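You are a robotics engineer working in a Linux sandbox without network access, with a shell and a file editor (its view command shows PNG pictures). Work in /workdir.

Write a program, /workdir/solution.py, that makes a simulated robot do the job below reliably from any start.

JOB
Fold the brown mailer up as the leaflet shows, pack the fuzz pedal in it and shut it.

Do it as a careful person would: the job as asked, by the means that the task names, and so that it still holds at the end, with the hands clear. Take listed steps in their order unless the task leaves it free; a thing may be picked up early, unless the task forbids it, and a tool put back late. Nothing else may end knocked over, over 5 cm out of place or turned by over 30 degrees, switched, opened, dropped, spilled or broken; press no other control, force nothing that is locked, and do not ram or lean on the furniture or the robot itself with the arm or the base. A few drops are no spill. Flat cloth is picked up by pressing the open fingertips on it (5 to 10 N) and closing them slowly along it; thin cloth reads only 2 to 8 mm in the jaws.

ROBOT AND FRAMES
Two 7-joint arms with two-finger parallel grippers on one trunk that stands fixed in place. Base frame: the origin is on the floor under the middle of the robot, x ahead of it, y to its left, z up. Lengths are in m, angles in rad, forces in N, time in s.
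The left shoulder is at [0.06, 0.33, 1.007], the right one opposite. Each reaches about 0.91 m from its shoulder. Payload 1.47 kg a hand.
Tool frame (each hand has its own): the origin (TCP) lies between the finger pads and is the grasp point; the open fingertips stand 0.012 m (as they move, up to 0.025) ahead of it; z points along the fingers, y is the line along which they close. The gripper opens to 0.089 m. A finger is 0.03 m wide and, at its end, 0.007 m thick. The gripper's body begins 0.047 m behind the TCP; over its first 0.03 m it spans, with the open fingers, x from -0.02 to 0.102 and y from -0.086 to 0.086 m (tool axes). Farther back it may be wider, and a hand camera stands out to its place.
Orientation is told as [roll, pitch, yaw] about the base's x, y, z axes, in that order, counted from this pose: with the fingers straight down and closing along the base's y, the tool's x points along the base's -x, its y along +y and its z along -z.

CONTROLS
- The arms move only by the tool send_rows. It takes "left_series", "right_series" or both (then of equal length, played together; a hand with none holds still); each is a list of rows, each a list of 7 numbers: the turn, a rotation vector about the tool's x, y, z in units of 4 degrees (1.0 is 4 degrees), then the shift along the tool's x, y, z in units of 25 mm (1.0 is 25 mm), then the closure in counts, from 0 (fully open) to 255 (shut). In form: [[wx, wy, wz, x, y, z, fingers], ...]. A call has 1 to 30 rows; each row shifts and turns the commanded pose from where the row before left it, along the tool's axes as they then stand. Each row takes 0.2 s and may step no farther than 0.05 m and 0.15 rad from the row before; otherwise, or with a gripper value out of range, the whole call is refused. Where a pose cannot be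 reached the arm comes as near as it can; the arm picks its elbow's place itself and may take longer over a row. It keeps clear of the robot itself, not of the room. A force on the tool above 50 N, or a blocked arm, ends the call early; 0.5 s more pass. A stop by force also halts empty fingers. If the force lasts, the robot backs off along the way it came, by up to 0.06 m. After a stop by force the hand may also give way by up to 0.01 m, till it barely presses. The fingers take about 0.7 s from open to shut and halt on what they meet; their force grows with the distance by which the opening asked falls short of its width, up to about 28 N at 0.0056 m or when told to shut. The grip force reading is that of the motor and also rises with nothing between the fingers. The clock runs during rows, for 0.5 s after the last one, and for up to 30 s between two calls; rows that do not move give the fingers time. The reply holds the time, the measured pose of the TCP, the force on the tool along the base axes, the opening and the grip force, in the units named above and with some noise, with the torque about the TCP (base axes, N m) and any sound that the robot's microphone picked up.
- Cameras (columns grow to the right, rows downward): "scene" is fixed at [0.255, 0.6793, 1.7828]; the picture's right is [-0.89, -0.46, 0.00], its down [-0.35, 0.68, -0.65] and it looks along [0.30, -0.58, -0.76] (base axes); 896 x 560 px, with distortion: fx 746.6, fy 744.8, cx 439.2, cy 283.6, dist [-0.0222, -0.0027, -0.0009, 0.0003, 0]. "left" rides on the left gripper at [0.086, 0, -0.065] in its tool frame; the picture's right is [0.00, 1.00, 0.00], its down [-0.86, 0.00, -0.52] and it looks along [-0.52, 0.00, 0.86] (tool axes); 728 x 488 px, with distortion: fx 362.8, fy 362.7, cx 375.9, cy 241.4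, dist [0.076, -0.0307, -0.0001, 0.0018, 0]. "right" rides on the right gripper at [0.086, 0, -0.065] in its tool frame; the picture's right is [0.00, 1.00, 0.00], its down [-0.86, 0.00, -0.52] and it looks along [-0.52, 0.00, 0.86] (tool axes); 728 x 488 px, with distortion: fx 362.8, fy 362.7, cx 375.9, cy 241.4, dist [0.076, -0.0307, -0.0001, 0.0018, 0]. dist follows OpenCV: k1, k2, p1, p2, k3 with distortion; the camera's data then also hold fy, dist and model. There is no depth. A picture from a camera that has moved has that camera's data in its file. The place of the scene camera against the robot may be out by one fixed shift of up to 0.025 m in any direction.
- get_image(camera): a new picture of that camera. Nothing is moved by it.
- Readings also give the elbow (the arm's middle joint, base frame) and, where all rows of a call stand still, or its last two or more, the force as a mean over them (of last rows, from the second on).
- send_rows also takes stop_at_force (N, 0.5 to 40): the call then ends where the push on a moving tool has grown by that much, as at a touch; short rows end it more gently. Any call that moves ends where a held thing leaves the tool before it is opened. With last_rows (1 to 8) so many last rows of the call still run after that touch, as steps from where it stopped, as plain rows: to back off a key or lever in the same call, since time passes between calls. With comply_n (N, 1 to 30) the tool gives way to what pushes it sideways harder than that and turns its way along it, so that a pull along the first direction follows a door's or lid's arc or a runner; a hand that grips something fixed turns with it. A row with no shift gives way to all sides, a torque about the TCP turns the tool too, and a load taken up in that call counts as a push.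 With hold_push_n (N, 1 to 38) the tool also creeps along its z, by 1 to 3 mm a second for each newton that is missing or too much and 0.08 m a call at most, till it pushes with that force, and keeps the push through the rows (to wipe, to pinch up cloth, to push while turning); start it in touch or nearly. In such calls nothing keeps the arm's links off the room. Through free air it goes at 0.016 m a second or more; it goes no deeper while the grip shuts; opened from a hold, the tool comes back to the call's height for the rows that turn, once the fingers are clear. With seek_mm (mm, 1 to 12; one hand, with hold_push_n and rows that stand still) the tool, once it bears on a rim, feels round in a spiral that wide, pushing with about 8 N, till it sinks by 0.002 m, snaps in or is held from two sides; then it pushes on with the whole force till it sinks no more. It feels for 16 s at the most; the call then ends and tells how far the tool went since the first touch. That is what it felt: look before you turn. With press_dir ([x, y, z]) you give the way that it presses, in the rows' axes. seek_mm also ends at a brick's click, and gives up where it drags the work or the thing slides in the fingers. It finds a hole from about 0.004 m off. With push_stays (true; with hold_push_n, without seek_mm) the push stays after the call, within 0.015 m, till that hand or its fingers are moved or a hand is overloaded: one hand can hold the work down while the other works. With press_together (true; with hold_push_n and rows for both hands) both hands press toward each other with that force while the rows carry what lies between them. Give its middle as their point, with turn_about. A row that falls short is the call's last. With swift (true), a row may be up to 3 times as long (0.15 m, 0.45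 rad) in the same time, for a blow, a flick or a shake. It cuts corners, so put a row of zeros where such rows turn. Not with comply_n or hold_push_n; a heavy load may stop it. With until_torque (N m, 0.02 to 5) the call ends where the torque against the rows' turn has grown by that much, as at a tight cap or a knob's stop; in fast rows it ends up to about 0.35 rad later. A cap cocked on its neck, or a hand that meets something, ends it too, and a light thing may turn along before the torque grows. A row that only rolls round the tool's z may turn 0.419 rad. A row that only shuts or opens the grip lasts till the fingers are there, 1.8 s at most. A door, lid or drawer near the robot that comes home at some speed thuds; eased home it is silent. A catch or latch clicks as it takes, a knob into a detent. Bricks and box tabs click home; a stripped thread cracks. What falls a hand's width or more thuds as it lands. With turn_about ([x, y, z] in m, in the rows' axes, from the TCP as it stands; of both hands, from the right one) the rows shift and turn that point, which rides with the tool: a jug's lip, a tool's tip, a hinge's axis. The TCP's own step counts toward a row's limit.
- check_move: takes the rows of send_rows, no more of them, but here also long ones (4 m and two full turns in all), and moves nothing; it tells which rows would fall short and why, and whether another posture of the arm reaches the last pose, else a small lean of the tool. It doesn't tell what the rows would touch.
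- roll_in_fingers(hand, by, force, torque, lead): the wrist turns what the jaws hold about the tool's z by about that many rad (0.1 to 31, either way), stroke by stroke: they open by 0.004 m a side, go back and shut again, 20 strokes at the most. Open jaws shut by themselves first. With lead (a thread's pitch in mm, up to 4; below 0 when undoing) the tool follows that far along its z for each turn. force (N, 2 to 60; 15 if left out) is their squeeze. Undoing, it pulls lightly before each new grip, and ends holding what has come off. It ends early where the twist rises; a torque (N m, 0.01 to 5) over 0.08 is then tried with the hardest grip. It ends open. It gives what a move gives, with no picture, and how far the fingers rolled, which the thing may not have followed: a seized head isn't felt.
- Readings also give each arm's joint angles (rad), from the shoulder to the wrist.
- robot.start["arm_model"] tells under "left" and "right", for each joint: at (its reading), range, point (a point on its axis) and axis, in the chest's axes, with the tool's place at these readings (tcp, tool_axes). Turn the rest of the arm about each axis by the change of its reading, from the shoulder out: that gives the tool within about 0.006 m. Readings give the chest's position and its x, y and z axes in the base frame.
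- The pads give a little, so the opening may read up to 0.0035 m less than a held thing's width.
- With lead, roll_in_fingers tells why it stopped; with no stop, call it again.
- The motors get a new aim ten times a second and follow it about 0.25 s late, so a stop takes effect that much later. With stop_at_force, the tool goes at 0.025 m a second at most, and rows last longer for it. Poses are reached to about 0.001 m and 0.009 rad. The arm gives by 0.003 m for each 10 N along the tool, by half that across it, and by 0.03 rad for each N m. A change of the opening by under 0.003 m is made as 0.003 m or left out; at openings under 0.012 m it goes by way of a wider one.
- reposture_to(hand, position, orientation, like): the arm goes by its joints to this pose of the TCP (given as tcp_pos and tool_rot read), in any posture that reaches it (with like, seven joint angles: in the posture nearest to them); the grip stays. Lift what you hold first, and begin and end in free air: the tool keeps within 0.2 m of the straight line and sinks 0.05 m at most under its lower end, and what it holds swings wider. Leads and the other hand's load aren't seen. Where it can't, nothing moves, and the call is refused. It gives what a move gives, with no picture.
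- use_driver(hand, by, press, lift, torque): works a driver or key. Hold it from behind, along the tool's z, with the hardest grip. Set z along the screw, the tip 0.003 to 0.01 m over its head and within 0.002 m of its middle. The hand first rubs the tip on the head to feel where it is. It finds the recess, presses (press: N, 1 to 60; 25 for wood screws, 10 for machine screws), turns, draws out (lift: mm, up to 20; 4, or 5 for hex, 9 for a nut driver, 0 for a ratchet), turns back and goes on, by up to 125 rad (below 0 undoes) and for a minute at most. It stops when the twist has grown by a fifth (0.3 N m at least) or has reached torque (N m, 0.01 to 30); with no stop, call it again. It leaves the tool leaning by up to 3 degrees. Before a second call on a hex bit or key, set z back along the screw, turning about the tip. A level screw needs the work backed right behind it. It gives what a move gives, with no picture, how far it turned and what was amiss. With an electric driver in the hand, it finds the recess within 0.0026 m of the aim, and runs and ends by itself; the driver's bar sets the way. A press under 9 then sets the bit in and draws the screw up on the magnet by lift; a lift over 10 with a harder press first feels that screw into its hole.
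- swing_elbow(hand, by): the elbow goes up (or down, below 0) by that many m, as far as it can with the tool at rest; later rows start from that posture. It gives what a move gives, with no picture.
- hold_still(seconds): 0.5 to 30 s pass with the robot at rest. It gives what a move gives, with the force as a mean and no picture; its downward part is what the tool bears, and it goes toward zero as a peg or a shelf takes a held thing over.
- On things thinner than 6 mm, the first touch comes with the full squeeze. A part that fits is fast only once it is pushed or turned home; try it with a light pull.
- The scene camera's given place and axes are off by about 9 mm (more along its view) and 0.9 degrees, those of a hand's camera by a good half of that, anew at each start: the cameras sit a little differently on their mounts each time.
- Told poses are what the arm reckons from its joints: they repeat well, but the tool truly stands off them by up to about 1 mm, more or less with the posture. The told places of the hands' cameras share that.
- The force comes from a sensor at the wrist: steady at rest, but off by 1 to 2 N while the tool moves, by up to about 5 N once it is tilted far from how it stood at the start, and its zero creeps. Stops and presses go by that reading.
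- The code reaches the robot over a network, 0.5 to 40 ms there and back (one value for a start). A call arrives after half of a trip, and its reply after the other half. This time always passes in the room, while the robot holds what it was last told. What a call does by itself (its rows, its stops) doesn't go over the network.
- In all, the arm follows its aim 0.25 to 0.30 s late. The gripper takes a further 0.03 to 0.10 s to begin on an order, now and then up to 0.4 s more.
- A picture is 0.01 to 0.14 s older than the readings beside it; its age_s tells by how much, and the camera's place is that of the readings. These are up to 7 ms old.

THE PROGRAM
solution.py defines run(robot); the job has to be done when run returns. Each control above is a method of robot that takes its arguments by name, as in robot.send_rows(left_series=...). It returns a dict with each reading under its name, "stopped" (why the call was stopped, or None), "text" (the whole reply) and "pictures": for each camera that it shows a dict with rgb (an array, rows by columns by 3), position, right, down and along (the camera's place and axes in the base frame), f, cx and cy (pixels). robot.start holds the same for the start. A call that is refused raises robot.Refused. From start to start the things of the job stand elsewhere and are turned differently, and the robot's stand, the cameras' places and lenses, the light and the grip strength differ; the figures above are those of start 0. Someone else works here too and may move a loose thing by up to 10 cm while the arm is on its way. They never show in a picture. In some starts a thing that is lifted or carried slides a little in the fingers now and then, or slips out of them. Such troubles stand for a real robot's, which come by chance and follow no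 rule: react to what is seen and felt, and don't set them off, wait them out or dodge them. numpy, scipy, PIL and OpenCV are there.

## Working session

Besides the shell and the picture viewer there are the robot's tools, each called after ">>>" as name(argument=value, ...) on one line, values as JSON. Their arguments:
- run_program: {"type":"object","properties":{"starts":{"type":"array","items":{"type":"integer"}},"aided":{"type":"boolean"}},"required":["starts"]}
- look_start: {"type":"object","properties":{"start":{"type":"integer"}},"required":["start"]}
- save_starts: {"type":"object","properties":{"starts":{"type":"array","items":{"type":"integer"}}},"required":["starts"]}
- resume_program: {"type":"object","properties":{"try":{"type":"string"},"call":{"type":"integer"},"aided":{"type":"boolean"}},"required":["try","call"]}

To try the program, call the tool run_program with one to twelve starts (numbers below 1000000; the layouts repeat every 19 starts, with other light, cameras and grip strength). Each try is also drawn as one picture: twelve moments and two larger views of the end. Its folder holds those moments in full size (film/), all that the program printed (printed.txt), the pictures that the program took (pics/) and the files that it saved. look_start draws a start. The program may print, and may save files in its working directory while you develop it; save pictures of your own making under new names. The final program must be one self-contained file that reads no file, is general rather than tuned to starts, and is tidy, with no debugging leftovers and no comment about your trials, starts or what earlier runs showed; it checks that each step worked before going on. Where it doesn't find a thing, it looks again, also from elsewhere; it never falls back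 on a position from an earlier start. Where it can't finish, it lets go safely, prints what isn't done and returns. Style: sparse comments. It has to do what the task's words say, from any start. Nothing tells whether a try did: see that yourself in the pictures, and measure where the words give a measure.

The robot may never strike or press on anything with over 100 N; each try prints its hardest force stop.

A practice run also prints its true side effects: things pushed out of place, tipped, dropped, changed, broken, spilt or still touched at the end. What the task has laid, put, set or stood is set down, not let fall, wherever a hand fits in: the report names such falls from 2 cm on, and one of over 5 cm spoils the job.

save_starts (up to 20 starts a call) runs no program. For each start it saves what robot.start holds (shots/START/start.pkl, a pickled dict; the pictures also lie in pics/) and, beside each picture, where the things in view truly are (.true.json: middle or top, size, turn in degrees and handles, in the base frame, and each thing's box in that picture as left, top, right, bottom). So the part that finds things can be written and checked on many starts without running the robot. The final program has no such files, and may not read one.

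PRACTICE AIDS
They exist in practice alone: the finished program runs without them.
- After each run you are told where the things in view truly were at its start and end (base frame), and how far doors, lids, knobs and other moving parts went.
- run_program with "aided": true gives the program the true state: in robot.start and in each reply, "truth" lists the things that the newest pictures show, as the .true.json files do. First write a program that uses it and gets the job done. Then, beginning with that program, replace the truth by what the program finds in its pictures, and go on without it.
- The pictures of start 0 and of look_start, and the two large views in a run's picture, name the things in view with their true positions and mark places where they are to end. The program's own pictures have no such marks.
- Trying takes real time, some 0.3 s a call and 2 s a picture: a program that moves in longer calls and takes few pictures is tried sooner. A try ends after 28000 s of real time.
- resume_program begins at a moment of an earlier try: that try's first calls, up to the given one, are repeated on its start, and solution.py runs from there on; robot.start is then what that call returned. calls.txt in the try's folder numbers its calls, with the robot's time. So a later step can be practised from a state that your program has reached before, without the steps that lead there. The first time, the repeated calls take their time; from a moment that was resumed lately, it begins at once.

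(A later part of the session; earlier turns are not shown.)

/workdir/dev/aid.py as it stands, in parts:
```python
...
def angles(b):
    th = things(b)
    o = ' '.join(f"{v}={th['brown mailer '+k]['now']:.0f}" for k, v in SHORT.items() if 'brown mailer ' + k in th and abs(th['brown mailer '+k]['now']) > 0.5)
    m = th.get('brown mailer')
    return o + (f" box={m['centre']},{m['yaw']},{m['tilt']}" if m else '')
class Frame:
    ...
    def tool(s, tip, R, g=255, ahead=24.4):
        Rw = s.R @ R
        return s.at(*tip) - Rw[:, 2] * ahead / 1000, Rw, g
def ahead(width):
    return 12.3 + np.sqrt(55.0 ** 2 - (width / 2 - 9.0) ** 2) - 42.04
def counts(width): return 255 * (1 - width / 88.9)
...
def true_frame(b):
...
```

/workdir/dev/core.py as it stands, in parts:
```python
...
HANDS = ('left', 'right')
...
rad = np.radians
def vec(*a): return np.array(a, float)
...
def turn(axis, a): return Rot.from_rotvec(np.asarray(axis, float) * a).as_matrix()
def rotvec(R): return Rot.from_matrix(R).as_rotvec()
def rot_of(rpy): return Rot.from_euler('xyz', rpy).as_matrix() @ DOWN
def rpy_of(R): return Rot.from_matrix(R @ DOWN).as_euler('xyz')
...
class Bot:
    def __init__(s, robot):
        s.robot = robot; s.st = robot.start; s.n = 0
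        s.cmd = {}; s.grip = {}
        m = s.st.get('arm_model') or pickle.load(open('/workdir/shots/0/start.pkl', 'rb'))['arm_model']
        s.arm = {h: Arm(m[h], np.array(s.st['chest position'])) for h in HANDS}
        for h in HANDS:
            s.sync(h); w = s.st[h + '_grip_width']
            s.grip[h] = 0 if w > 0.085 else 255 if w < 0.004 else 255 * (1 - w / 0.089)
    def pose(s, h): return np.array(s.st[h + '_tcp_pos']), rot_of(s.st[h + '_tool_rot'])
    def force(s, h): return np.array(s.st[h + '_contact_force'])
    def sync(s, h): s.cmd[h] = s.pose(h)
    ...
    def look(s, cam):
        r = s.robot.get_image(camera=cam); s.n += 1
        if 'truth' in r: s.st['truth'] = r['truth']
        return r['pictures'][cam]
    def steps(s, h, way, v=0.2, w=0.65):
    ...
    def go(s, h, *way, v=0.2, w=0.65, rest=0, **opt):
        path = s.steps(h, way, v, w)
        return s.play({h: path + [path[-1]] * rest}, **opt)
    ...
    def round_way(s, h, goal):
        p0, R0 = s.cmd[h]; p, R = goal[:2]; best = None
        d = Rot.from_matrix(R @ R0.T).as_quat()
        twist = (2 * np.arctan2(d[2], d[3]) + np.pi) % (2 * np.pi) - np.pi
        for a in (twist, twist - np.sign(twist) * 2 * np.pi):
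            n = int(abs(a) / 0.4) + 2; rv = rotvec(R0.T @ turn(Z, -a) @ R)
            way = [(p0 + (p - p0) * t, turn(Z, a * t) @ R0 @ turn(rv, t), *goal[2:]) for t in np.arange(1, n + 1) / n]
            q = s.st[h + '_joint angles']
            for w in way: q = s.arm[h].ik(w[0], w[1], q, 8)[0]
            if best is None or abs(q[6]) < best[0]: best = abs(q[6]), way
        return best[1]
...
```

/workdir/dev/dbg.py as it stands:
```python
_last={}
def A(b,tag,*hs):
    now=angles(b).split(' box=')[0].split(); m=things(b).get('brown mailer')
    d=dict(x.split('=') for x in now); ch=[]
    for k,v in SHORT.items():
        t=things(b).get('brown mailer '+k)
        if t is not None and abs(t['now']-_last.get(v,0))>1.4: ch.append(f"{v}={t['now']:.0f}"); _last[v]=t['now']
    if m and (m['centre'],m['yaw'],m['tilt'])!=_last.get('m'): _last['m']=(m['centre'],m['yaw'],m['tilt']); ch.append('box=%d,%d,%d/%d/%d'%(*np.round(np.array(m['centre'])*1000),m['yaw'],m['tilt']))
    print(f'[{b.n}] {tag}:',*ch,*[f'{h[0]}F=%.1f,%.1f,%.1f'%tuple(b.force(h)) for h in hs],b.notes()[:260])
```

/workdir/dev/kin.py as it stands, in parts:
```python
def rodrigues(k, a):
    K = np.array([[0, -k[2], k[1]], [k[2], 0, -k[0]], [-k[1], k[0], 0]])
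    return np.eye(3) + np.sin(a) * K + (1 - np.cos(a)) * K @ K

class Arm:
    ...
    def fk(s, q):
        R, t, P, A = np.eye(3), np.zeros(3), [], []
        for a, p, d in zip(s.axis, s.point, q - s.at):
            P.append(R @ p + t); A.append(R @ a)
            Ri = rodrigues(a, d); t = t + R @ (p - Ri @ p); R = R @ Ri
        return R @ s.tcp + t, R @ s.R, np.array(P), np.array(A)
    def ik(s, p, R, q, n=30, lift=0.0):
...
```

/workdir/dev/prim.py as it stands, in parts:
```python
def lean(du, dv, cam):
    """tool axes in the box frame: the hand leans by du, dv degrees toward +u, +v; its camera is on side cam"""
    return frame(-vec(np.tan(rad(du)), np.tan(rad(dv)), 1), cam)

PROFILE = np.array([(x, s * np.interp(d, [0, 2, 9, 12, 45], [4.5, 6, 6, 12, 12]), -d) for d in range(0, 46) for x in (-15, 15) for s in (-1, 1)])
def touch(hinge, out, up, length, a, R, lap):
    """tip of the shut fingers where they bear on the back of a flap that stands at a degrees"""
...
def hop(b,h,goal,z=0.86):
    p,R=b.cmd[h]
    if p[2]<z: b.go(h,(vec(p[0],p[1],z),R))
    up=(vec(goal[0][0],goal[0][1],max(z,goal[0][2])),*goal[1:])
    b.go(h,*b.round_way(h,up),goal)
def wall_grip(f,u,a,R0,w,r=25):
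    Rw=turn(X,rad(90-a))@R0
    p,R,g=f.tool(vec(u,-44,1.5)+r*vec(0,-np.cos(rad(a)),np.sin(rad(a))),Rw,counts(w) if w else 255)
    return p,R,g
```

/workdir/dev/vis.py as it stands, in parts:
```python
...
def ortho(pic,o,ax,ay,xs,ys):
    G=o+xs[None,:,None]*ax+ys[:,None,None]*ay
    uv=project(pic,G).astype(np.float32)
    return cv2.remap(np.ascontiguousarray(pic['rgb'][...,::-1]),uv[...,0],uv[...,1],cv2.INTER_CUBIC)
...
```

>>> resume_program(try="027_start0", call=134, aided=true)

```text
start 0: the program ran to its end; ended at 320 s after 31 calls; force stops 2, the hardest at 78 N; side effects: pedal mailer front is still touched; pedal mailer flap is still touched; pedal mailer right dust is still touched; pedal mailer lid is still touched; pedal mailer left dust is still touched; picture: runs/029_start0/film.png
truly, at the start (base frame, m): brown mailer middle [0.492, -0.023, 0.732], turned -104.0 degrees; fuzz pedal middle [0.633, -0.2, 0.745], turned -163.0 degrees; brown mailer inside top [0.496, -0.024, 0.733], turned -104.0 degrees; brown mailer left front ear middle [0.447, 0.083, 0.732], turned to -0.0 degrees (shut 90.0, open 0.0); brown mailer left outer wall middle [0.518, 0.077, 0.732], turned to -0.0 degrees (shut 90.0, open 0.0); brown mailer left wall top middle [0.525, 0.107, 0.732], turned to -0.0 degrees (shut 90.0, open 0.0); brown mailer left inner wall middle [0.533, 0.136, 0.732], turned to 0.0 degrees (shut 90.0, open 0.0); brown mailer front wall middle [0.423, -0.005, 0.732], turned to -0.0 degrees (shut 90.0, open 0.0); brown mailer left back ear middle [0.583, 0.048, 0.732], turned to 0.0 degrees (shut 90.0, open 0.0); black piano key middle [0.447, 0.286, 0.744], turned -88.0 degrees; brown mailer back wall middle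 [0.562, -0.041, 0.732], turned to -0.1 degrees (shut 90.0, open 0.0); brown mailer right inner wall middle [0.452, -0.182, 0.732], turned to 0.0 degrees (shut 90.0, open 0.0); brown mailer right wall top middle [0.459, -0.153, 0.732], turned to -0.0 degrees (shut 90.0, open 0.0); brown mailer right front ear middle [0.402, -0.094, 0.732], turned to -0.0 degrees (shut 90.0, open 0.0); brown mailer left lid wing middle [0.65, 0.024, 0.732], turned to -0.0 degrees (shut 90.0, open 0.0); brown mailer right outer wall middle [0.467, -0.123, 0.732], turned to -0.0 degrees (shut 90.0, open 0.0)
truly, at the end (base frame, m): brown mailer middle [0.444, -0.036, 0.736], turned -95.0 degrees; fuzz pedal middle [0.633, -0.2, 0.745], turned -163.0 degrees; brown mailer inside top [0.448, -0.037, 0.737], turned -95.0 degrees; brown mailer front wall middle [0.4, -0.032, 0.768], turned to 82.6 degrees (shut 90.0, open 0.0); brown mailer right lid wing middle [0.461, -0.121, 0.813], turned to 20.1 degrees (shut 90.0, open 0.0); brown mailer left front ear middle [0.406, 0.059, 0.767], turned to -3.9 degrees (shut 90.0, open 0.0); brown mailer right wall top middle [0.443, -0.109, 0.791], turned to 83.8 degrees (shut 90.0, open 0.0); brown mailer lid middle [0.473, -0.039, 0.818], turned to 52.5 degrees (shut 90.0, open 0.0); brown mailer tuck flap middle [0.432, -0.035, 0.869], turned to -1.2 degrees (shut 90.0, open 0.0); brown mailer left outer wall middle [0.453, 0.067, 0.737], turned to 1.0 degrees (shut 90.0, open 0.0); brown mailer right inner wall middle [0.441, -0.105, 0.765], turned to 95.4 degrees (shut 90.0, open 0.0); brown mailer right back ear middle [0.469, -0.111, 0.761], turned to 89.2 degrees (shut 90.0, open 0.0); brown mailer left lid wing middle [0.481, 0.045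, 0.818], turned to -1.3 degrees (shut 90.0, open 0.0); brown mailer right outer wall middle [0.44, -0.112, 0.764], turned to 89.4 degrees (shut 90.0, open 0.0); brown mailer back wall middle [0.494, -0.041, 0.758], turned to 82.6 degrees (shut 90.0, open 0.0); brown mailer right front ear middle [0.412, -0.106, 0.767], turned to 89.2 degrees (shut 90.0, open 0.0)
truly, parts that move: brown mailer left front ear turns from 90 (shut) to 0 (open) degrees: -0 at the start, -4 to -0 on the way, -3.9 at the end; brown mailer left outer wall turns from 90 (shut) to 0 (open) degrees: -0 at the start, -0 to 3 on the way, 1 at the end; brown mailer left wall top turns from 90 (shut) to 0 (open) degrees: -0 at the start, -0 to -0 on the way, -0 at the end; brown mailer left inner wall turns from 90 (shut) to 0 (open) degrees: 0 at the start, 0 to 0 on the way, -0 at the end; brown mailer front wall turns from 90 (shut) to 0 (open) degrees: -0 at the start, -0 to 91.4 on the way, 82.6 at the end; brown mailer left back ear turns from 90 (shut) to 0 (open) degrees: 0 at the start, -1.1 to 0 on the way, -1 at the end; brown mailer back wall turns from 90 (shut) to 0 (open) degrees: -0.1 at the start, -0.1 to 91.4 on the way, 82.6 at the end; brown mailer right inner wall turns from 90 (shut) to 0 (open) degrees: 0 at the start, 0 to 98.7 on the way, 95.4 at the end
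[1] start: F=87 B=63 L=4 rW=4 lF=-4 rF=89 rB=89 rO=90 rT=80 rI=99 box=448,-30,735/-90/3 
[2] pressed: F=90 box=448,-30,732/-90/0 lF=-1.4,1.4,4.7 
[5] behind: box=449,-30,732/-90/0 rF=0.0,-0.3,-0.4 
[6] push 75: B=70 L=6 rF=0.2,0.0,-0.4 
[7] push 85: B=84 rF=0.0,-0.3,-0.6 
[8] push 95: B=90 rF=0.1,-0.4,-0.6 
[9] push 105: B=91 L=17 T=3 box=448,-31,733/-90/1 rF=1.4,0.2,-0.9 
[10] push 115: L=26 T=8 lW=-5 box=446,-32,733/-92/2 rF=4.5,-0.3,1.1 
[11] released: L=10 lW=-1 box=448,-30,732/-90/0 rF=0.0,-0.3,-0.6 
[12] again: L=26 lW=-5 box=446,-31,733/-91/2 rF=4.8,-0.3,1.1 
[13] push 10,130: T=2 lW=-1 box=447,-31,732/-91/0 rF=1.4,0.1,1.0 
[14] push 25,105: B=90 L=31 box=449,-29,731/-90/0 rF=-0.3,-3.7,4.0 
[15] push 15,95: lW=-8 box=448,-29,731/-90/0 rF=8.6,-2.6,16.2 
[16] push 20,80: F=89 L=33 T=6 box=448,-29,731/-91/0 rF=9.7,-3.5,20.6 
[17] released: F=90 L=17 lW=-1 rT=82 rI=97 box=449,-30,732/-90/0 rF=0.1,-0.3,-0.4 
[22] side pinched: F=88 B=82 L=47 T=-1 rW=27 box=453,-19,732/-89/0 rF=0.4,-6.4,6.4 lF=-0.2,5.5,-2.2 stops so far: 2, the hardest at 78 N | stopped in row 2 (right hand): the force on the tool passed its limit at 67 N (the readings are from after the stop); the commanded pose is now the measured one
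[23] front 85 T=[-0.05 -0.05  0.17]: F=84 L=49 rW=20 box=454,-14,733/-86/1 lF=0.7,1.6,-1.1 stops so far: 2, the hardest at 78 N | stopped in row 4 (right hand): the held thing left the tool; the commanded pose is now the measured one
[24] front 80 T=[-0.04  0.3   0.77]: F=81 L=52 box=452,-21,733/-85/1 lF=1.0,10.8,-6.1 stops so far: 2, the hardest at 78 N
[25] front 70 T=[0.13 0.48 0.68]: F=75 L=54 rW=18 box=450,-20,733/-82/1 lF=2.1,7.1,-5.7 stops so far: 2, the hardest at 78 N
[26] front 60 T=[ 0.14 -0.04 -0.2 ]: F=60 B=87 L=52 rW=5 rT=83 rI=96 box=446,-32,736/-90/2 lF=-1.9,0.2,-1.7 stops so far: 2, the hardest at 78 N
[27] front 70 T=[ 0.14  0.04 -0.13]: F=70 rW=3 box=447,-32,736/-90/2 lF=-1.0,0.9,-2.5 stops so far: 2, the hardest at 78 N
[28] front 80 T=[ 0.05 -0.28 -0.33]: F=77 box=447,-33,735/-91/3 lF=-3.7,1.1,-1.6 stops so far: 2, the hardest at 78 N
[29] front 85 T=[-0.37 -0.93 -0.53]: F=79 rW=9 box=445,-35,736/-93/5 lF=-6.6,3.3,1.7 stops so far: 2, the hardest at 78 N
[30] front 90 T=[-0.13 -1.3  -0.73]: F=82 B=83 rW=19 box=444,-36,735/-95/5 lF=-8.6,5.3,3.7 stops so far: 2, the hardest at 78 N
[31] front 92 T=[-0.09 -1.61 -0.71]: box=444,-36,736/-95/6 lF=-10.6,7.0,6.1 stops so far: 2, the hardest at 78 N
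```

```bash
cd /workdir
cat > dev/prim2.py <<'EOF'
HAND={1:'right',-1:'left'}
def up(f,dz): return Frame(f.o+dz*Z,f.yaw)
def corner(b,h,f,hinge,out,inw,axis,R,tops,r=26,start=-25,tag='ear'):
    def E(a):
        Ra=R(a); e=out*np.cos(rad(a))+inw*np.sin(rad(a)); n=out*np.sin(rad(a))-inw*np.cos(rad(a))
        P=PROFILE[:48]@Ra.T
        return f.tool(hinge+r*e+n*(1.5-(P@n).min()),Ra)
    p=E(start); q=p[0]-0.05*p[1][:,2]
    hop(b,h,(q,p[1],255),0.86); b.go(h,p,v=0.1); A(b,tag+' start',h); last=start
    for top in tops:
        b.go(h,*[E(a) for a in range(last+5,top+1,5)],v=0.06,rest=2); A(b,f'{tag} {top}',h); last=top
    b.go(h,*[E(a) for a in range(top,65,-10)],v=0.1); p,R=b.cmd[h]; b.go(h,(p-0.07*R[:,2],R)); b.look('scene'); A(b,'rest')
def roll(b,f,s,a):
    h,o=HAND[s],HAND[-s]; RG=lean(-25*s,0,-s*X); u=-30*s
    b.go(o,wall_grip(up(f,0.055),u,a,RG,0),v=0.1,rest=2); A(b,'lifted',o)
    RS=lean(35*s,0,-Y)
    T=lambda a,R=RS,lap=28: f.tool(touch(vec(75.5*s,0,1.5),s*X,Z,119,a,R,lap),R)
    hop(b,h,f.tool((225*s,0,14),RS),0.86); b.go(h,T(20),v=0.08); A(b,'under',h)
    b.go(o,wall_grip(up(f,0.01),u,a,RG,0),v=0.05)
    b.go(o,wall_grip(up(f,-0.01),u,90,RG,0),v=0.02,stop_at_force=4); A(b,'down',o,h)
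    b.go(h,*[T(x,lean(s*np.interp(x,[40,90],[35,20]),0,-Y),np.interp(x,[20,60],[28,20])) for x in range(25,96,5)],v=0.08,rest=2); A(b,f'side',h,o)
    R=lean(0,-12,-Y); v=-3
    b.go(h,f.tool((62*s,v,100),lean(15*s,-12,-Y)),f.tool((45*s,v,88),R),v=0.05)
    def J(ua,z,w): return f.tool(((ua+w/2)*s,v,z),R,counts(w),ahead(w))
    b.go(h,*[J(45,88,w) for w in range(5,51,5)],rest=2); A(b,'open',h)
    b.go(h,*[J(*x) for x in ((38,72,50),(38,57,50),(40,45,50),(42,35,48))],v=0.03,rest=1); A(b,'down',h)
    b.go(h,*[J(*x) for x in ((48,25,38),(56,22,26),(62,22,16),(72.5,22,0))],v=0.012,rest=4); A(b,f'roll w={b.st[h+"_grip_width"]}',h)
    b.go(h,J(60,22,25),rest=4); b.go(h,J(60,90,25)); A(b,'off')
EOF
cat > dev/e12.py <<'EOF'
def run(robot):
    b=Bot(robot); b.look('scene'); A(b,'start')
    f=Frame((0.448,-0.03,0.73),rad(-90))
    RB=lean(25,0,X)
    b.go('right',f.tool((150,170,220),RB),f.tool((220,0,150),RB))
    p,R=b.cmd['left']; b.go('left',(p,R,150),rest=3); p,R=b.cmd['left']; b.go('left',(p-0.06*R[:,2],R),(vec(0.40,0.2,0.9),R))
    b.look('scene'); f=true_frame(b)
    b.go('right',wall_grip(f,30,90,RB,30,r=90)); b.go('right',wall_grip(f,30,90,RB,30),v=0.08); b.go('right',wall_grip(f,30,90,RB,0),rest=4); A(b,'pinch','right')
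    RE=lambda a: lean(-38,0,-Y)
    corner(b,'left',f,vec(-72,-45,14),-X,Y,Z,RE,(100,135))
    corner(b,'left',f,vec(-72,45,14),-X,-Y,Z,lambda a: lean(-40,np.interp(a,[20,90],[0,-20]),-Y),(40,100,130))
    roll(b,f,-1,90); b.look('scene')
    RL=lean(-20,-15,-Y)
    T=lambda a: f.tool(touch(vec(-25,44,57),-Y,Z,131,a,RL,20),RL)
    b.go('left',f.tool((-40,-30,175),RL,255),T(65))
    for a in (95,110,125,140,150):
        b.go('left',T(a-10),T(a-5),T(a),v=0.06,rest=2); A(b,f'lid back {a-90}','left')
    b.go('left',*[T(a) for a in range(150,79,-10)],v=0.1,rest=2); b.look('scene'); A(b,'rest')
EOF
cat dev/core.py dev/kin.py dev/aid.py dev/prim.py dev/dbg.py dev/prim2.py dev/e12.py > solution.py
```

```text
(no output)
```

>>> resume_program(try="029_start0", call=145, aided=true)

```text
start 0: the program ran to its end; ended at 371 s after 47 calls; force stops 0; side effects: pedal mailer front is still touched; picture: runs/030_start0/film.png
truly, at the start (base frame, m): brown mailer middle [0.492, -0.023, 0.732], turned -104.0 degrees; fuzz pedal middle [0.633, -0.2, 0.745], turned -163.0 degrees; brown mailer inside top [0.496, -0.024, 0.733], turned -104.0 degrees; brown mailer left front ear middle [0.447, 0.083, 0.732], turned to -0.0 degrees (shut 90.0, open 0.0); brown mailer left outer wall middle [0.518, 0.077, 0.732], turned to -0.0 degrees (shut 90.0, open 0.0); brown mailer left wall top middle [0.525, 0.107, 0.732], turned to -0.0 degrees (shut 90.0, open 0.0); brown mailer left inner wall middle [0.533, 0.136, 0.732], turned to 0.0 degrees (shut 90.0, open 0.0); brown mailer front wall middle [0.423, -0.005, 0.732], turned to -0.0 degrees (shut 90.0, open 0.0); brown mailer left back ear middle [0.583, 0.048, 0.732], turned to 0.0 degrees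 (shut 90.0, open 0.0); black piano key middle [0.447, 0.286, 0.744], turned -88.0 degrees; brown mailer back wall middle [0.562, -0.041, 0.732], turned to -0.1 degrees (shut 90.0, open 0.0); brown mailer right inner wall middle [0.452, -0.182, 0.732], turned to 0.0 degrees (shut 90.0, open 0.0); brown mailer right wall top middle [0.459, -0.153, 0.732], turned to -0.0 degrees (shut 90.0, open 0.0); brown mailer right front ear middle [0.402, -0.094, 0.732], turned to -0.0 degrees (shut 90.0, open 0.0); brown mailer left lid wing middle [0.65, 0.024, 0.732], turned to -0.0 degrees (shut 90.0, open 0.0); brown mailer right outer wall middle [0.467, -0.123, 0.732], turned to -0.0 degrees (shut 90.0, open 0.0)
truly, at the end (base frame, m): brown mailer middle [0.451, -0.031, 0.732], turned -91.0 degrees; fuzz pedal middle [0.633, -0.2, 0.745], turned -163.0 degrees; brown mailer inside top [0.455, -0.031, 0.733], turned -91.0 degrees; brown mailer right front ear middle [0.425, -0.103, 0.757], turned to 89.3 degrees (shut 90.0, open 0.0); brown mailer front wall middle [0.407, -0.03, 0.759], turned to 90.1 degrees (shut 90.0, open 0.0); brown mailer right wall top middle [0.45, -0.104, 0.787], turned to 80.9 degrees (shut 90.0, open 0.0); brown mailer right inner wall middle [0.45, -0.1, 0.761], turned to 98.2 degrees (shut 90.0, open 0.0); brown mailer right outer wall middle [0.45, -0.107, 0.759], turned to 89.5 degrees (shut 90.0, open 0.0); brown mailer right back ear middle [0.476, -0.104, 0.758], turned to 89.3 degrees (shut 90.0, open 0.0); brown mailer left lid wing middle [0.5, 0.038, 0.833], turned to 73.8 degrees (shut 90.0, open 0.0); brown mailer back wall middle [0.496, -0.032, 0.759], turned to 88.0 degrees (shut 90.0, open 0.0); brown mailer tuck flap middle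 [0.546, -0.033, 0.883], turned to -1.5 degrees (shut 90.0, open 0.0); brown mailer lid middle [0.516, -0.032, 0.825], turned to -24.7 degrees (shut 90.0, open 0.0); brown mailer left front ear middle [0.426, 0.049, 0.758], turned to 68.0 degrees (shut 90.0, open 0.0); brown mailer right lid wing middle [0.513, -0.116, 0.825], turned to 4.7 degrees (shut 90.0, open 0.0); brown mailer left back ear middle [0.481, 0.051, 0.759], turned to 56.4 degrees (shut 90.0, open 0.0)
truly, parts that move: brown mailer left front ear turns from 90 (shut) to 0 (open) degrees: -0 at the start, -4 to 130.6 on the way, 68 at the end; brown mailer left outer wall turns from 90 (shut) to 0 (open) degrees: -0 at the start, -0.5 to 8.2 on the way, 0.3 at the end; brown mailer left wall top turns from 90 (shut) to 0 (open) degrees: -0 at the start, -0 to 0.2 on the way, 0.2 at the end; brown mailer left inner wall turns from 90 (shut) to 0 (open) degrees: 0 at the start, 0 to 0 on the way, -0 at the end; brown mailer front wall turns from 90 (shut) to 0 (open) degrees: -0 at the start, -0 to 91.4 on the way, 90.1 at the end; brown mailer left back ear turns from 90 (shut) to 0 (open) degrees: 0 at the start, -1.1 to 107.1 on the way, 56.4 at the end; brown mailer back wall turns from 90 (shut) to 0 (open) degrees: -0.1 at the start, -0.1 to 91.4 on the way, 88 at the end; brown mailer right inner wall turns from 90 (shut) to 0 (open) degrees: 0 at the start, 0 to 98.7 on the way, 98.2 at the end
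[1] start: F=90 B=91 L=10 T=2 lF=-4 rF=89 rB=89 rO=90 rT=81 rI=99 box=448,-30,732/-90/0 
[8] pinch: rW=5 box=451,-31,732/-91/0 rF=0.1,-0.3,-0.6 
[11] ear start: lF=-0.2,0.1,-0.3 
[12] ear 100: lF=95 box=451,-32,732/-91/0 lF=-0.9,2.2,-0.9 
[13] ear 135: lF=131 box=451,-31,732/-91/0 lF=0.6,1.8,-0.3 
[16] rest: lF=68 
[19] ear start: lF=-0.3,-0.1,-0.3 
[20] ear 40: lW=6 lB=31 box=449,-30,732/-90/0 lF=2.5,0.2,-0.3 
[21] ear 100: lW=76 lB=96 box=452,-33,732/-91/1 lF=1.1,2.8,-0.2 
[22] ear 130: lW=85 lB=107 box=452,-34,732/-92/1 lF=0.7,4.6,0.4 
[25] rest: lW=44 lB=56 box=451,-31,732/-91/0 
[26] lifted: box=451,-31,787/-91/0 rF=0.0,-0.4,-0.9 
[29] under: lF=-0.3,0.3,-0.1 
[31] down: B=89 lO=8 box=451,-31,732/-91/0 rF=0.0,-1.8,-0.3 lF=-0.2,1.4,-0.5 stopped in row 5 (right hand): the force on the tool changed by as much as was asked; the commanded pose now lies on the row's line, as far along as the tool got
[32] side: B=87 L=4 lW=87 box=452,-32,732/-91/1 lF=-1.1,0.9,-0.2 rF=1.1,-2.2,1.8 
[34] open: B=88 L=6 lW=129 box=451,-31,732/-91/1 lF=-0.9,0.6,-0.5 
[35] down: B=84 L=20 lW=101 lO=0 box=453,-32,732/-92/0 lF=-4.8,0.8,10.4 
[36] roll w=0.0031: B=80 L=31 lW=92 lF=92 box=453,-32,732/-91/0 lF=-8.4,1.4,16.8 
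[38] off: B=88 L=11 T=-1 lW=74 lF=68 box=451,-31,732/-91/0 
[41] lid back 5: L=-1 lF=-1.1,0.3,0.0 
[42] lid back 20: B=86 L=-14 lF=-1.5,0.1,-0.2 
[43] lid back 35: B=83 L=-26 lF=-1.6,0.3,0.2 
[44] lid back 50: L=-41 lF=-1.4,0.7,0.6 
[45] lid back 60: L=-52 lF=-1.0,0.1,0.8 
[47] rest: B=88 L=-25
```

```bash
cd /workdir
cat > dev/mj.py <<'EOF'
"""rough offline stand-in: python dev/mj.py prog.py"""
import numpy as np, mujoco, pickle, cv2, sys
from scipy.spatial.transform import Rotation as Rot
exec(open('/workdir/dev/core.py').read()); exec(open('/workdir/dev/kin.py').read())
EAR=[(0,-25),(41,-25),(41,10),(15,26),(0,26)]
WING=[(0,3),(14,5),(28,12),(39,24),(46.5,40),(46.5,63),(12,79),(0,79)]
rect=lambda a,b,c,d:[(a,c),(b,c),(b,d),(a,d)]
def panels():
    P={'front wall':('floor',(0,-44),(-1,0),[rect(-73.3,73.3,-99.5,-45.5)],147),'back wall':('floor',(0,44),(1,0),[rect(-73.3,73.3,45.5,99)],147),
       'lid':('back wall',(0,99),(1,0),[rect(-66,66,100,184)],132),'tuck flap':('lid',(0,184),(1,0),[[(-61,185),(61,185),(61,212),(55,225),(43,230),(-43,230),(-55,225),(-61,212)]],122)}
    for s,n in((1,'right'),(-1,'left')):
        m=lambda poly:[(s*u,v) for u,v in poly]; ax=(0,-s)
        P[n+' outer wall']=('floor',(75.5*s,0),ax,[m(rect(76,131,-45.7,45.7))],88)
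        P[n+' wall top']=(n+' outer wall',(131*s,0),ax,[m(rect(131,137.2,-44,44))],88)
        P[n+' inner wall']=(n+' wall top',(137.2*s,0),ax,[m([(137.2,-41.5),(191,-38.5),(191,38.5),(137.2,41.5)]),m(rect(191,194.3,-9,9))],83)
        P[n+' front ear']=('front wall',(72.3*s,-70),ax,[m([(72.5+a,-72.5-b) for a,b in EAR])],50)
        P[n+' back ear']=('back wall',(72.3*s,70),ax,[m([(72.5+a,72.5+b) for a,b in EAR])],50)
        P[n+' lid wing']=('lid',(64.5*s,140),ax,[m([(64.5+a,99+b) for a,b in WING])],76)
    return P
FLOOR=[rect(-67.5,67.5,-44,44)]+[rect(*sorted((s*67.5,s*75.5)),*sorted((t*10.5,t*44))) for s in(1,-1) for t in(1,-1)]+[rect(*sorted((s*71.5,s*75.5)),-10.5,10.5) for s in(1,-1)]
def build(x,y,yaw,edge,pedal):
    P=panels(); meshes=[]
    def mesh(name,pts): meshes.append(f'<mesh name="m{len(meshes)}" vertex="{" ".join("%.5f"%(c/1000) for p in pts for c in p)}"/>'); return f'<geom name="{name}#{len(meshes)}" type="mesh" mesh="m{len(meshes)-1}" '
    def geoms(n,polys,o): return ''.join(mesh(n,[(u-o[0],v-o[1],z) for u,v in p for z in(-1.5,1.5)])+'density="150"/>' for p in polys)
    def kids(n,o): return ''.join(f'<body name="{k}" pos="{(h[0]-o[0])/1000} {(h[1]-o[1])/1000} 0"><joint name="{k}" axis="{a[0]} {a[1]} 0" armature="2e-5" damping="0.002" frictionloss="{w*0.00008}"/>'+geoms(k,g,h)+kids(k,h)+'</body>' for k,(p,h,a,g,w) in P.items() if p==n)
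    box=f'<body name="floor" pos="{x} {y} 0.7316" euler="0 0 {yaw}"><freejoint/>'+geoms('floor',FLOOR,(0,0))+kids('floor',(0,0))+'</body>'
    hands=eq=act=''
    for i,h in enumerate(HANDS):
        c=f'contype="{2<<i}" conaffinity="{1|(4>>i)}" mass="0.05"/>'
        cube=lambda n,x0,x1,y0,y1,d0,d1: mesh(h+' '+n,[(x,y,24.4-d) for x in(x0,x1) for y in(y0,y1) for d in(d0,d1)])+c
        prof=lambda n,s,pts: mesh(h+' '+n,[(x,s*y,24.4-d) for x in(-15,15) for y,d in pts])+c
        f=''.join(f'<body name="{h}{s}"><joint name="{h}{s}" type="slide" axis="0 {s} 0" damping="30" armature="0.3"/>'+prof('tip',s,[(0,0),(4.5,0),(6,2),(6,40),(0,40)])+prof('finger',s,[(1,9),(6,9),(12,12),(12,48),(1,48)])+prof('LINK',s,[(10,46),(14,46),(48,62),(48,75),(10,75)])+'</body>' for s in(1,-1))
        hands+=f'<body name="{h}" pos="0.4 {0.3-0.6*i} 1.1"><freejoint name="{h}"/><inertial pos="0 0 0" mass="1" diaginertia="0.01 0.01 0.01"/>'+cube('BODY',-27,27,-55,55,72,130)+cube('WRIST',-38,38,-42,42,130,300)+cube('BOX',-60,-27,-18,18,110,155)+cube('CAM',72,108,-17,17,90,125)+cube('CAMARM',27,80,-8,8,125,160)+f+'</body>'
        eq+=f'<joint joint1="{h}1" joint2="{h}-1"/><exclude body1="{h}1" body2="{h}-1"/>'
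        act+=f'<position name="{h}" joint="{h}1" kp="10000" forcerange="-56 56"/>'
    ex=''.join('<exclude'+e.split('/>')[0]+'/>' for e in eq.split('<exclude')[1:]); eq=''.join('<joint'+e.split('/>')[0]+' solref="0.004 1"/>' for e in eq.split('<joint')[1:])
    return mujoco.MjModel.from_xml_string(f'''<mujoco><option timestep="0.002" integrator="implicitfast" cone="elliptic" impratio="3"><flag multiccd="enable"/></option><default><geom friction="0.4" solref="0.005 1" solimp="0.97 0.995 0.001"/></default><asset>{"".join(meshes)}</asset><worldbody>
    <geom name="table#" type="box" size="0.4 0.6 0.02" pos="{edge+0.4} 0.2 0.71"/>{box}
    <body name="pedal" pos="{pedal[0]} {pedal[1]} 0.7456" euler="0 0 {pedal[2]}"><freejoint/><geom name="pedal#" type="box" size="0.046 0.022 0.0155" mass="0.15" friction="0.7"/></body>{hands}</worldbody><contact>{ex}</contact><equality>{eq}</equality><actuator>{act}</actuator></mujoco>'''),P
def seg(a,b,c,d):
    t=np.linspace(0,1,8)[:,None]; return np.linalg.norm((a+t*(b-a))[:,None]-(c+t*(d-c))[None],axis=2).min()
class Fake:
    class Refused(Exception): pass
    def __init__(s,x=0.39,y=-0.03,yaw=-90,edge=0.33,pedal=(0.633,-0.2,-163),angles={},noise=0,seed=0,start=0):
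        s.m,s.P=build(x,y,yaw,edge,pedal); s.d=mujoco.MjData(s.m); m,d=s.m,s.d
        st=pickle.load(open(f'/workdir/shots/{start}/start.pkl','rb')); s.st0={k:st[k] for k in('arm_model','chest position')}
        s.arm={h:Arm(st['arm_model'][h],np.array(st['chest position'])) for h in HANDS}; s.q={h:np.array(st[h+'_joint angles']) for h in HANDS}
        s.cmd={h:[np.array(st[h+'_tcp_pos']),rot_of(st[h+'_tool_rot']),0] for h in HANDS}
        s.j=np.array([m.joint(k).id for k in s.P]); s.a=m.jnt_qposadr[s.j]; s.My=np.array([p[4] for p in s.P.values()])*0.0012
        s.peak=np.zeros(len(s.j)); s.set=np.zeros(len(s.j)); s.rng=np.random.default_rng(seed); s.noise=noise
        for i,k in enumerate(s.P):
            if k in angles: a=angles[k]; a=a if isinstance(a,tuple) else (a,a,2*abs(a)); d.qpos[s.a[i]]=rad(a[0]); s.set[i]=rad(a[1]); s.peak[i]=rad(a[2])
        for h in HANDS:
            a=m.jnt_qposadr[m.joint(h).id]; p,R,g=s.cmd[h]; d.qpos[a:a+3]=p; d.qpos[a+3:a+7]=np.roll(Rot.from_matrix(R).as_quat(),1)
            for t in(1,-1): d.qpos[m.jnt_qposadr[m.joint(f'{h}{t}').id]]=0.0444
            va=m.jnt_dofadr[m.joint(h).id]; m.dof_damping[va:va+3]=120; m.dof_damping[va+3:va+6]=1.5
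        s.names=[m.geom(i).name.split('#')[0] for i in range(m.ngeom)]; s.F={}; s.hits={}; s.quiet=False; s.frames=[]
        mujoco.mj_forward(m,d); s.run({},0.5); s.start=s.reply()
    def width(s,h): return 2*s.d.qpos[s.m.jnt_qposadr[s.m.joint(h+'1').id]]
    def shift(s,h): w=max(s.width(h),0)*1000; return (24.4-(12.3+np.sqrt(55.0**2-(w/2-9)**2)-42.04))/1000
    def pose(s,h): b=s.d.body(h); R=b.xmat.reshape(3,3).copy(); return b.xpos+R[:,2]*s.shift(h),R
    def run(s,goal,T):
        m,d=s.m,s.d; n=int(T/0.004); c0={h:list(s.cmd[h]) for h in HANDS}; rv={h:rotvec(c0[h][1].T@goal[h][1]) for h in goal}
        ids={h:m.body(h).id for h in HANDS}
        for i in range(1,n+1):
            for k,h in enumerate(HANDS):
                if h in goal: a=np.linalg.norm(rv[h]); s.cmd[h]=[c0[h][0]+(goal[h][0]-c0[h][0])*i/n,c0[h][1]@rodrigues(rv[h]/(a+1e-12),a*i/n),c0[h][2]+np.clip(goal[h][2]-c0[h][2],-i*1.5,i*1.5)]
                p,R,g=s.cmd[h]; b=ids[h]; R0=d.xmat[b].reshape(3,3); e=p-d.xpos[b]-R0[:,2]*s.shift(h); E=R@R0.T
                s.F[h]=-2200*e; d.xfrc_applied[b,:3]=2200*e+vec(0,0,9.81*m.body_subtreemass[b]); d.xfrc_applied[b,3:]=30*0.5*vec(E[2,1]-E[1,2],E[0,2]-E[2,0],E[1,0]-E[0,1])
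                d.ctrl[k]=0.0444*(1-g/255) if g<254 else -0.003*(s.width(h)>0.0005)
            th=d.qpos[s.a]; s.peak=np.maximum(s.peak,abs(th)); e=np.maximum(rad(13),0.5*s.peak); s.set=np.clip(s.set,th-e,th+e)
            m.jnt_stiffness[s.j]=s.My*np.interp(s.peak,[1.2,2.4],[1,0.75])/e; m.qpos_spring[s.a]=s.set
            mujoco.mj_step(m,d,2)
            if i%10==0:
                f=np.zeros(6)
                for c in range(d.ncon):
                    a,b=s.names[d.contact[c].geom1],s.names[d.contact[c].geom2]
                    if not(a.islower() and b.islower()) or ('table' in a and ('tip' in b or 'finger' in b)):
                        mujoco.mj_contactForce(m,d,c,f); s.hits[a+'~'+b]=max(s.hits.get(a+'~'+b,0),f[0])
    def kin(s,goal):
        for h in goal:
            q,e=s.arm[h].ik(*goal[h][:2],s.q[h],14,0.3); s.q[h]=q
            if e>0.002: s.hits[h+' REACH mm']=max(s.hits.get(h+' REACH mm',0),e*1000)
            if abs(q[6])>2.95: s.hits[h+' Q7']=max(s.hits.get(h+' Q7',0),abs(q[6]))
        L={}
        for h in HANDS:
            p,R,P,A=s.arm[h].fk(s.q[h]); L[h]=[(P[3],P[5]),(P[5],p-0.25*R[:,2]),(p-0.25*R[:,2],p-0.14*R[:,2])]; w=p-0.25*R[:,2]
            if h in goal and np.linalg.norm(w-P[1])<0.27: s.hits[h+' FOLDED cm']=max(s.hits.get(h+' FOLDED cm',0),27-100*np.linalg.norm(w-P[1]))
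        g=min(seg(*a,*b) for a in L['left'] for b in L['right'])
        if g<0.13: s.hits['ARMS within 13, cm']=max(s.hits.get('ARMS within 13, cm',0),13-100*g)
    def truth(s):
        d=s.d; o=[]
        for n,k in(('brown mailer','floor'),('fuzz pedal','pedal')):
            R=d.body(k).xmat.reshape(3,3); o.append({'name':n,'centre':np.round(d.body(k).xpos,4).tolist(),'yaw':np.degrees(np.arctan2(R[1,0],R[0,0])),'tilt':round(np.degrees(np.arccos(min(1,R[2,2]))))})
        e=s.rng.uniform(-1,1,3)*s.noise/1000*vec(1,1,0); o[0]['centre']=(o[0]['centre']+e).round(4).tolist()
        for i,k in enumerate(s.P): o.append({'name':'brown mailer '+k,'now':np.degrees(d.qpos[s.a[i]]),'pivot':d.body(k).xpos+e})
        return o
    def reply(s,stopped=None):
        r=dict(s.st0,time_s=round(s.d.time,1),stopped=stopped,truth=s.truth(),text='',pictures={})
        for h in HANDS:
            p,R=s.pose(h); r.update({h+'_tcp_pos':p,h+'_tool_rot':rpy_of(R),h+'_contact_force':s.F[h].round(1),h+'_grip_width':round(s.width(h),4),h+'_joint angles':s.q[h],h+'_torque':np.zeros(3)})
        if s.hits and not s.quiet: print('   !!',', '.join(f'{k} {v:.1f}' for k,v in s.hits.items()))
        s.hits={}
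        return r
    def send_rows(s,left_series=None,right_series=None,stop_at_force=None,**k):
        S={h:r for h,r in zip(HANDS,(left_series,right_series)) if r}; F0=dict(s.F); stop=None
        for i in range(len(next(iter(S.values())))):
            goal={}
            for h,r in S.items():
                r=np.array(r[i]); p,R,g=s.cmd[h]; assert np.linalg.norm(r[3:6])<=2.001 and np.linalg.norm(r[:3])*rad(4)<=0.1501
                goal[h]=(p+R@r[3:6]*0.025,R@turn(r[:3],rad(4)),r[6])
            s.kin(goal)
            if stop_at_force:
                c0={h:list(s.cmd[h]) for h in S}; n=int(max(np.linalg.norm(goal[h][0]-c0[h][0]) for h in S)/0.0008)+1
                for j in range(1,n+1):
                    s.run({h:(c0[h][0]+(goal[h][0]-c0[h][0])*j/n,c0[h][1]@turn(rotvec(c0[h][1].T@goal[h][1]),j/n),goal[h][2]) for h in S},max(0.2/n,0.06))
                    if max(np.linalg.norm(s.F[h]-F0[h]) for h in S)>stop_at_force+2: stop='touch'; break
            else: s.run(goal,0.2)
            if max(np.linalg.norm(s.F[h]) for h in S)>60: stop='force'; s.hits['FORCE STOP']=60
            if stop: break
        s.run({h:tuple(s.cmd[h][:2])+(goal[h][2],) for h in S},0.5)
        if stop:
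            for h in S: s.cmd[h][:2]=s.pose(h)
        return s.reply(stop)
    def hold_still(s,seconds): s.run({},seconds); return s.reply()
    def get_image(s,camera): return {'truth':s.truth(),'pictures':{camera:None}}
    def snap(s,tag='',views=((-60,25),(0,0))):
        from scipy.spatial import ConvexHull
        m,d=s.m,s.d; c=d.body('floor').xpos+vec(0,0,0.07); out=[]
        for az,el in views:
            V=turn(Z,rad(az-90))@turn(X,rad(90-el)); im=np.full((300,330,3),255,np.uint8); faces=[]
            for g in range(1,m.ngeom):
                k=m.geom_dataid[g]; v=m.mesh_vert[m.mesh_vertadr[k]:][:m.mesh_vertnum[k]] if k>=0 else np.array([[a,b,e] for a in(-1,1) for b in(-1,1) for e in(-1,1)])*m.geom_size[g]
                w=(v@d.geom_xmat[g].reshape(3,3).T+d.geom_xpos[g]-c)@V; n=s.names[g]
                hand=n.split()[-1] in('tip','finger') or not n.islower()
                faces.append((w[:,2].mean(),cv2.convexHull(np.int32(w[:,:2]*(900,-900)+(165,170))),((90,60,60) if 'left' in n else (60,60,110)) if hand else (0,120,255) if n=='pedal' else (110,160,200)))
            for z,p,col in sorted(faces,key=lambda f:f[0]):
                ov=im.copy(); cv2.fillPoly(ov,[p],col); im=cv2.addWeighted(ov,0.55,im,0.45,0); cv2.polylines(im,[p],True,(0,0,0),1)
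            cv2.putText(im,tag,(3,12),0,0.45,(0,0,255),1); out.append(im)
        s.frames.append(np.hstack(out))
    def save(s,name='/workdir/dbg/mj.png',cols=2):
        f=s.frames+[s.frames[0]*0]*(-len(s.frames)%cols); cv2.imwrite(name,np.vstack([np.hstack(f[i:i+cols]) for i in range(0,len(f),cols)]))
EOF
cat > dev/t1.py <<'EOF'
exec(open('/workdir/dev/mj.py').read())
for n in ('aid','prim','dbg','e6'): exec(open(f'/workdir/dev/{n}.py').read())
import time; t=time.time()
r=Fake(); run(r); print(time.time()-t); r.snap('end'); r.save()
EOF
python3 dev/t1.py
```

```text
[4] hold: box=390,-30,732/-90/0 lF=-0.1,0.8,19.3 
   !! right Q7 3.2
[6] trick: F=4 B=83 L=6 box=432,-28,781/-90/89 rF=-1.3,0.4,0.0 lF=2.0,0.1,20.0 
   !! right Q7 3.1
[8] let go: F=-0 B=39 L=1 box=398,-26,760/-91/40 rF=0.0,-0.0,0.0 lF=0.2,0.1,19.4 
   !! right FOLDED cm 1.9
[11] free: box=397,-26,760/-91/39 
[15] floor: box=386,-25,732/-91/0 lF=0.0,-0.1,19.6 
   !! right FOLDED cm 4.5
   !! right FOLDED cm 2.8
[18] front: F=136 box=394,-28,732/-84/0 rF=-2.6,-0.2,3.3 lF=0.6,0.0,19.6 
   !! right FOLDED cm 2.3
[19] rest: F=68 box=395,-28,732/-84/0 
   !! right FOLDED cm 2.2
   !! right Q7 4.0, right FOLDED cm 1.0
   !! left FOLDED cm 2.7
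[28] side hold: box=395,-29,732/-84/0 lF=0.0,0.8,18.8 
   !! right Q7 4.8
[29] behind: box=395,-29,732/-84/0 rF=0.0,0.0,0.0 
   !! right Q7 4.8
[30] back 100: B=91 L=9 T=3 box=392,-29,732/-85/0 rF=0.9,-0.1,0.5 lF=-0.1,0.1,18.7 
   !! right Q7 4.5
[31] back 140: B=132 L=7 T=1 box=384,-30,732/-89/0 rF=0.5,0.0,0.6 lF=-0.1,2.7,18.2 
   !! right Q7 4.5
[32] back 150: B=140 L=11 lB=-2 rB=-2 box=381,-30,732/-90/0 rF=0.4,-0.0,1.3 lF=0.0,1.4,18.8 
   !! right Q7 4.7
[34] rest: B=68 L=-0 lB=-0 rB=-0 box=379,-31,732/-91/0 
   !! right Q7 4.7
7.993630886077881
```

```bash
cd /workdir && cat > dev/top.py <<'EOF'
import pickle,json,numpy as np,cv2,sys
sys.path.insert(0,'dev'); from vis import *
xs=np.arange(0.55,-0.5,-0.0035); ys=np.arange(1.0,0.15,-0.0035); out=[]
for k in range(19):
    st=pickle.load(open(f'shots/{k}/start.pkl','rb')); im=None
    for cam in ('scene','left','right'):
        pic={a:(np.array(b) if isinstance(b,list) else b) for a,b in st['pictures'][cam].items()}
        o=ortho(pic,np.array([0,0,0.73]),np.array([0,1.,0]),np.array([1.,0,0]),xs,ys)
        if im is None: im=o
        else:
            g=cv2.cvtColor(im,cv2.COLOR_BGR2HSV); G=np.array([0,0,0.73])+xs[None,:,None]*np.array([0,1.,0])+ys[:,None,None]*np.array([1.,0,0])
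            d=G-pic['position']; ok=(d@pic['along']>0.75*np.linalg.norm(d,axis=2))&(o.max(2)>45)
            h=cv2.cvtColor(o,cv2.COLOR_BGR2HSV)
            m=ok&(g[...,1]<45)&(h[...,1]>60); im[m]=o[m]
    for x in (0.3,0.4,0.6,0.8): cv2.line(im,(0,int((1-x)/0.0035)),(400,int((1-x)/0.0035)),(0,255,255) if x==0.3 else (0,140,140),1)
    for y in (-0.2,0,0.2): cv2.line(im,(int((0.55-y)/0.0035),0),(int((0.55-y)/0.0035),400),(0,255,255) if y==0 else (0,140,140),1)
    cv2.putText(im,str(k),(4,18),0,0.6,(0,0,255),2); out.append(im)
out.append(out[0]*0)
cv2.imwrite('dbg/top.png',np.vstack([np.hstack(out[i:i+5]) for i in range(0,20,5)]))
EOF
python3 dev/top.py
```

```text
(no output)
```

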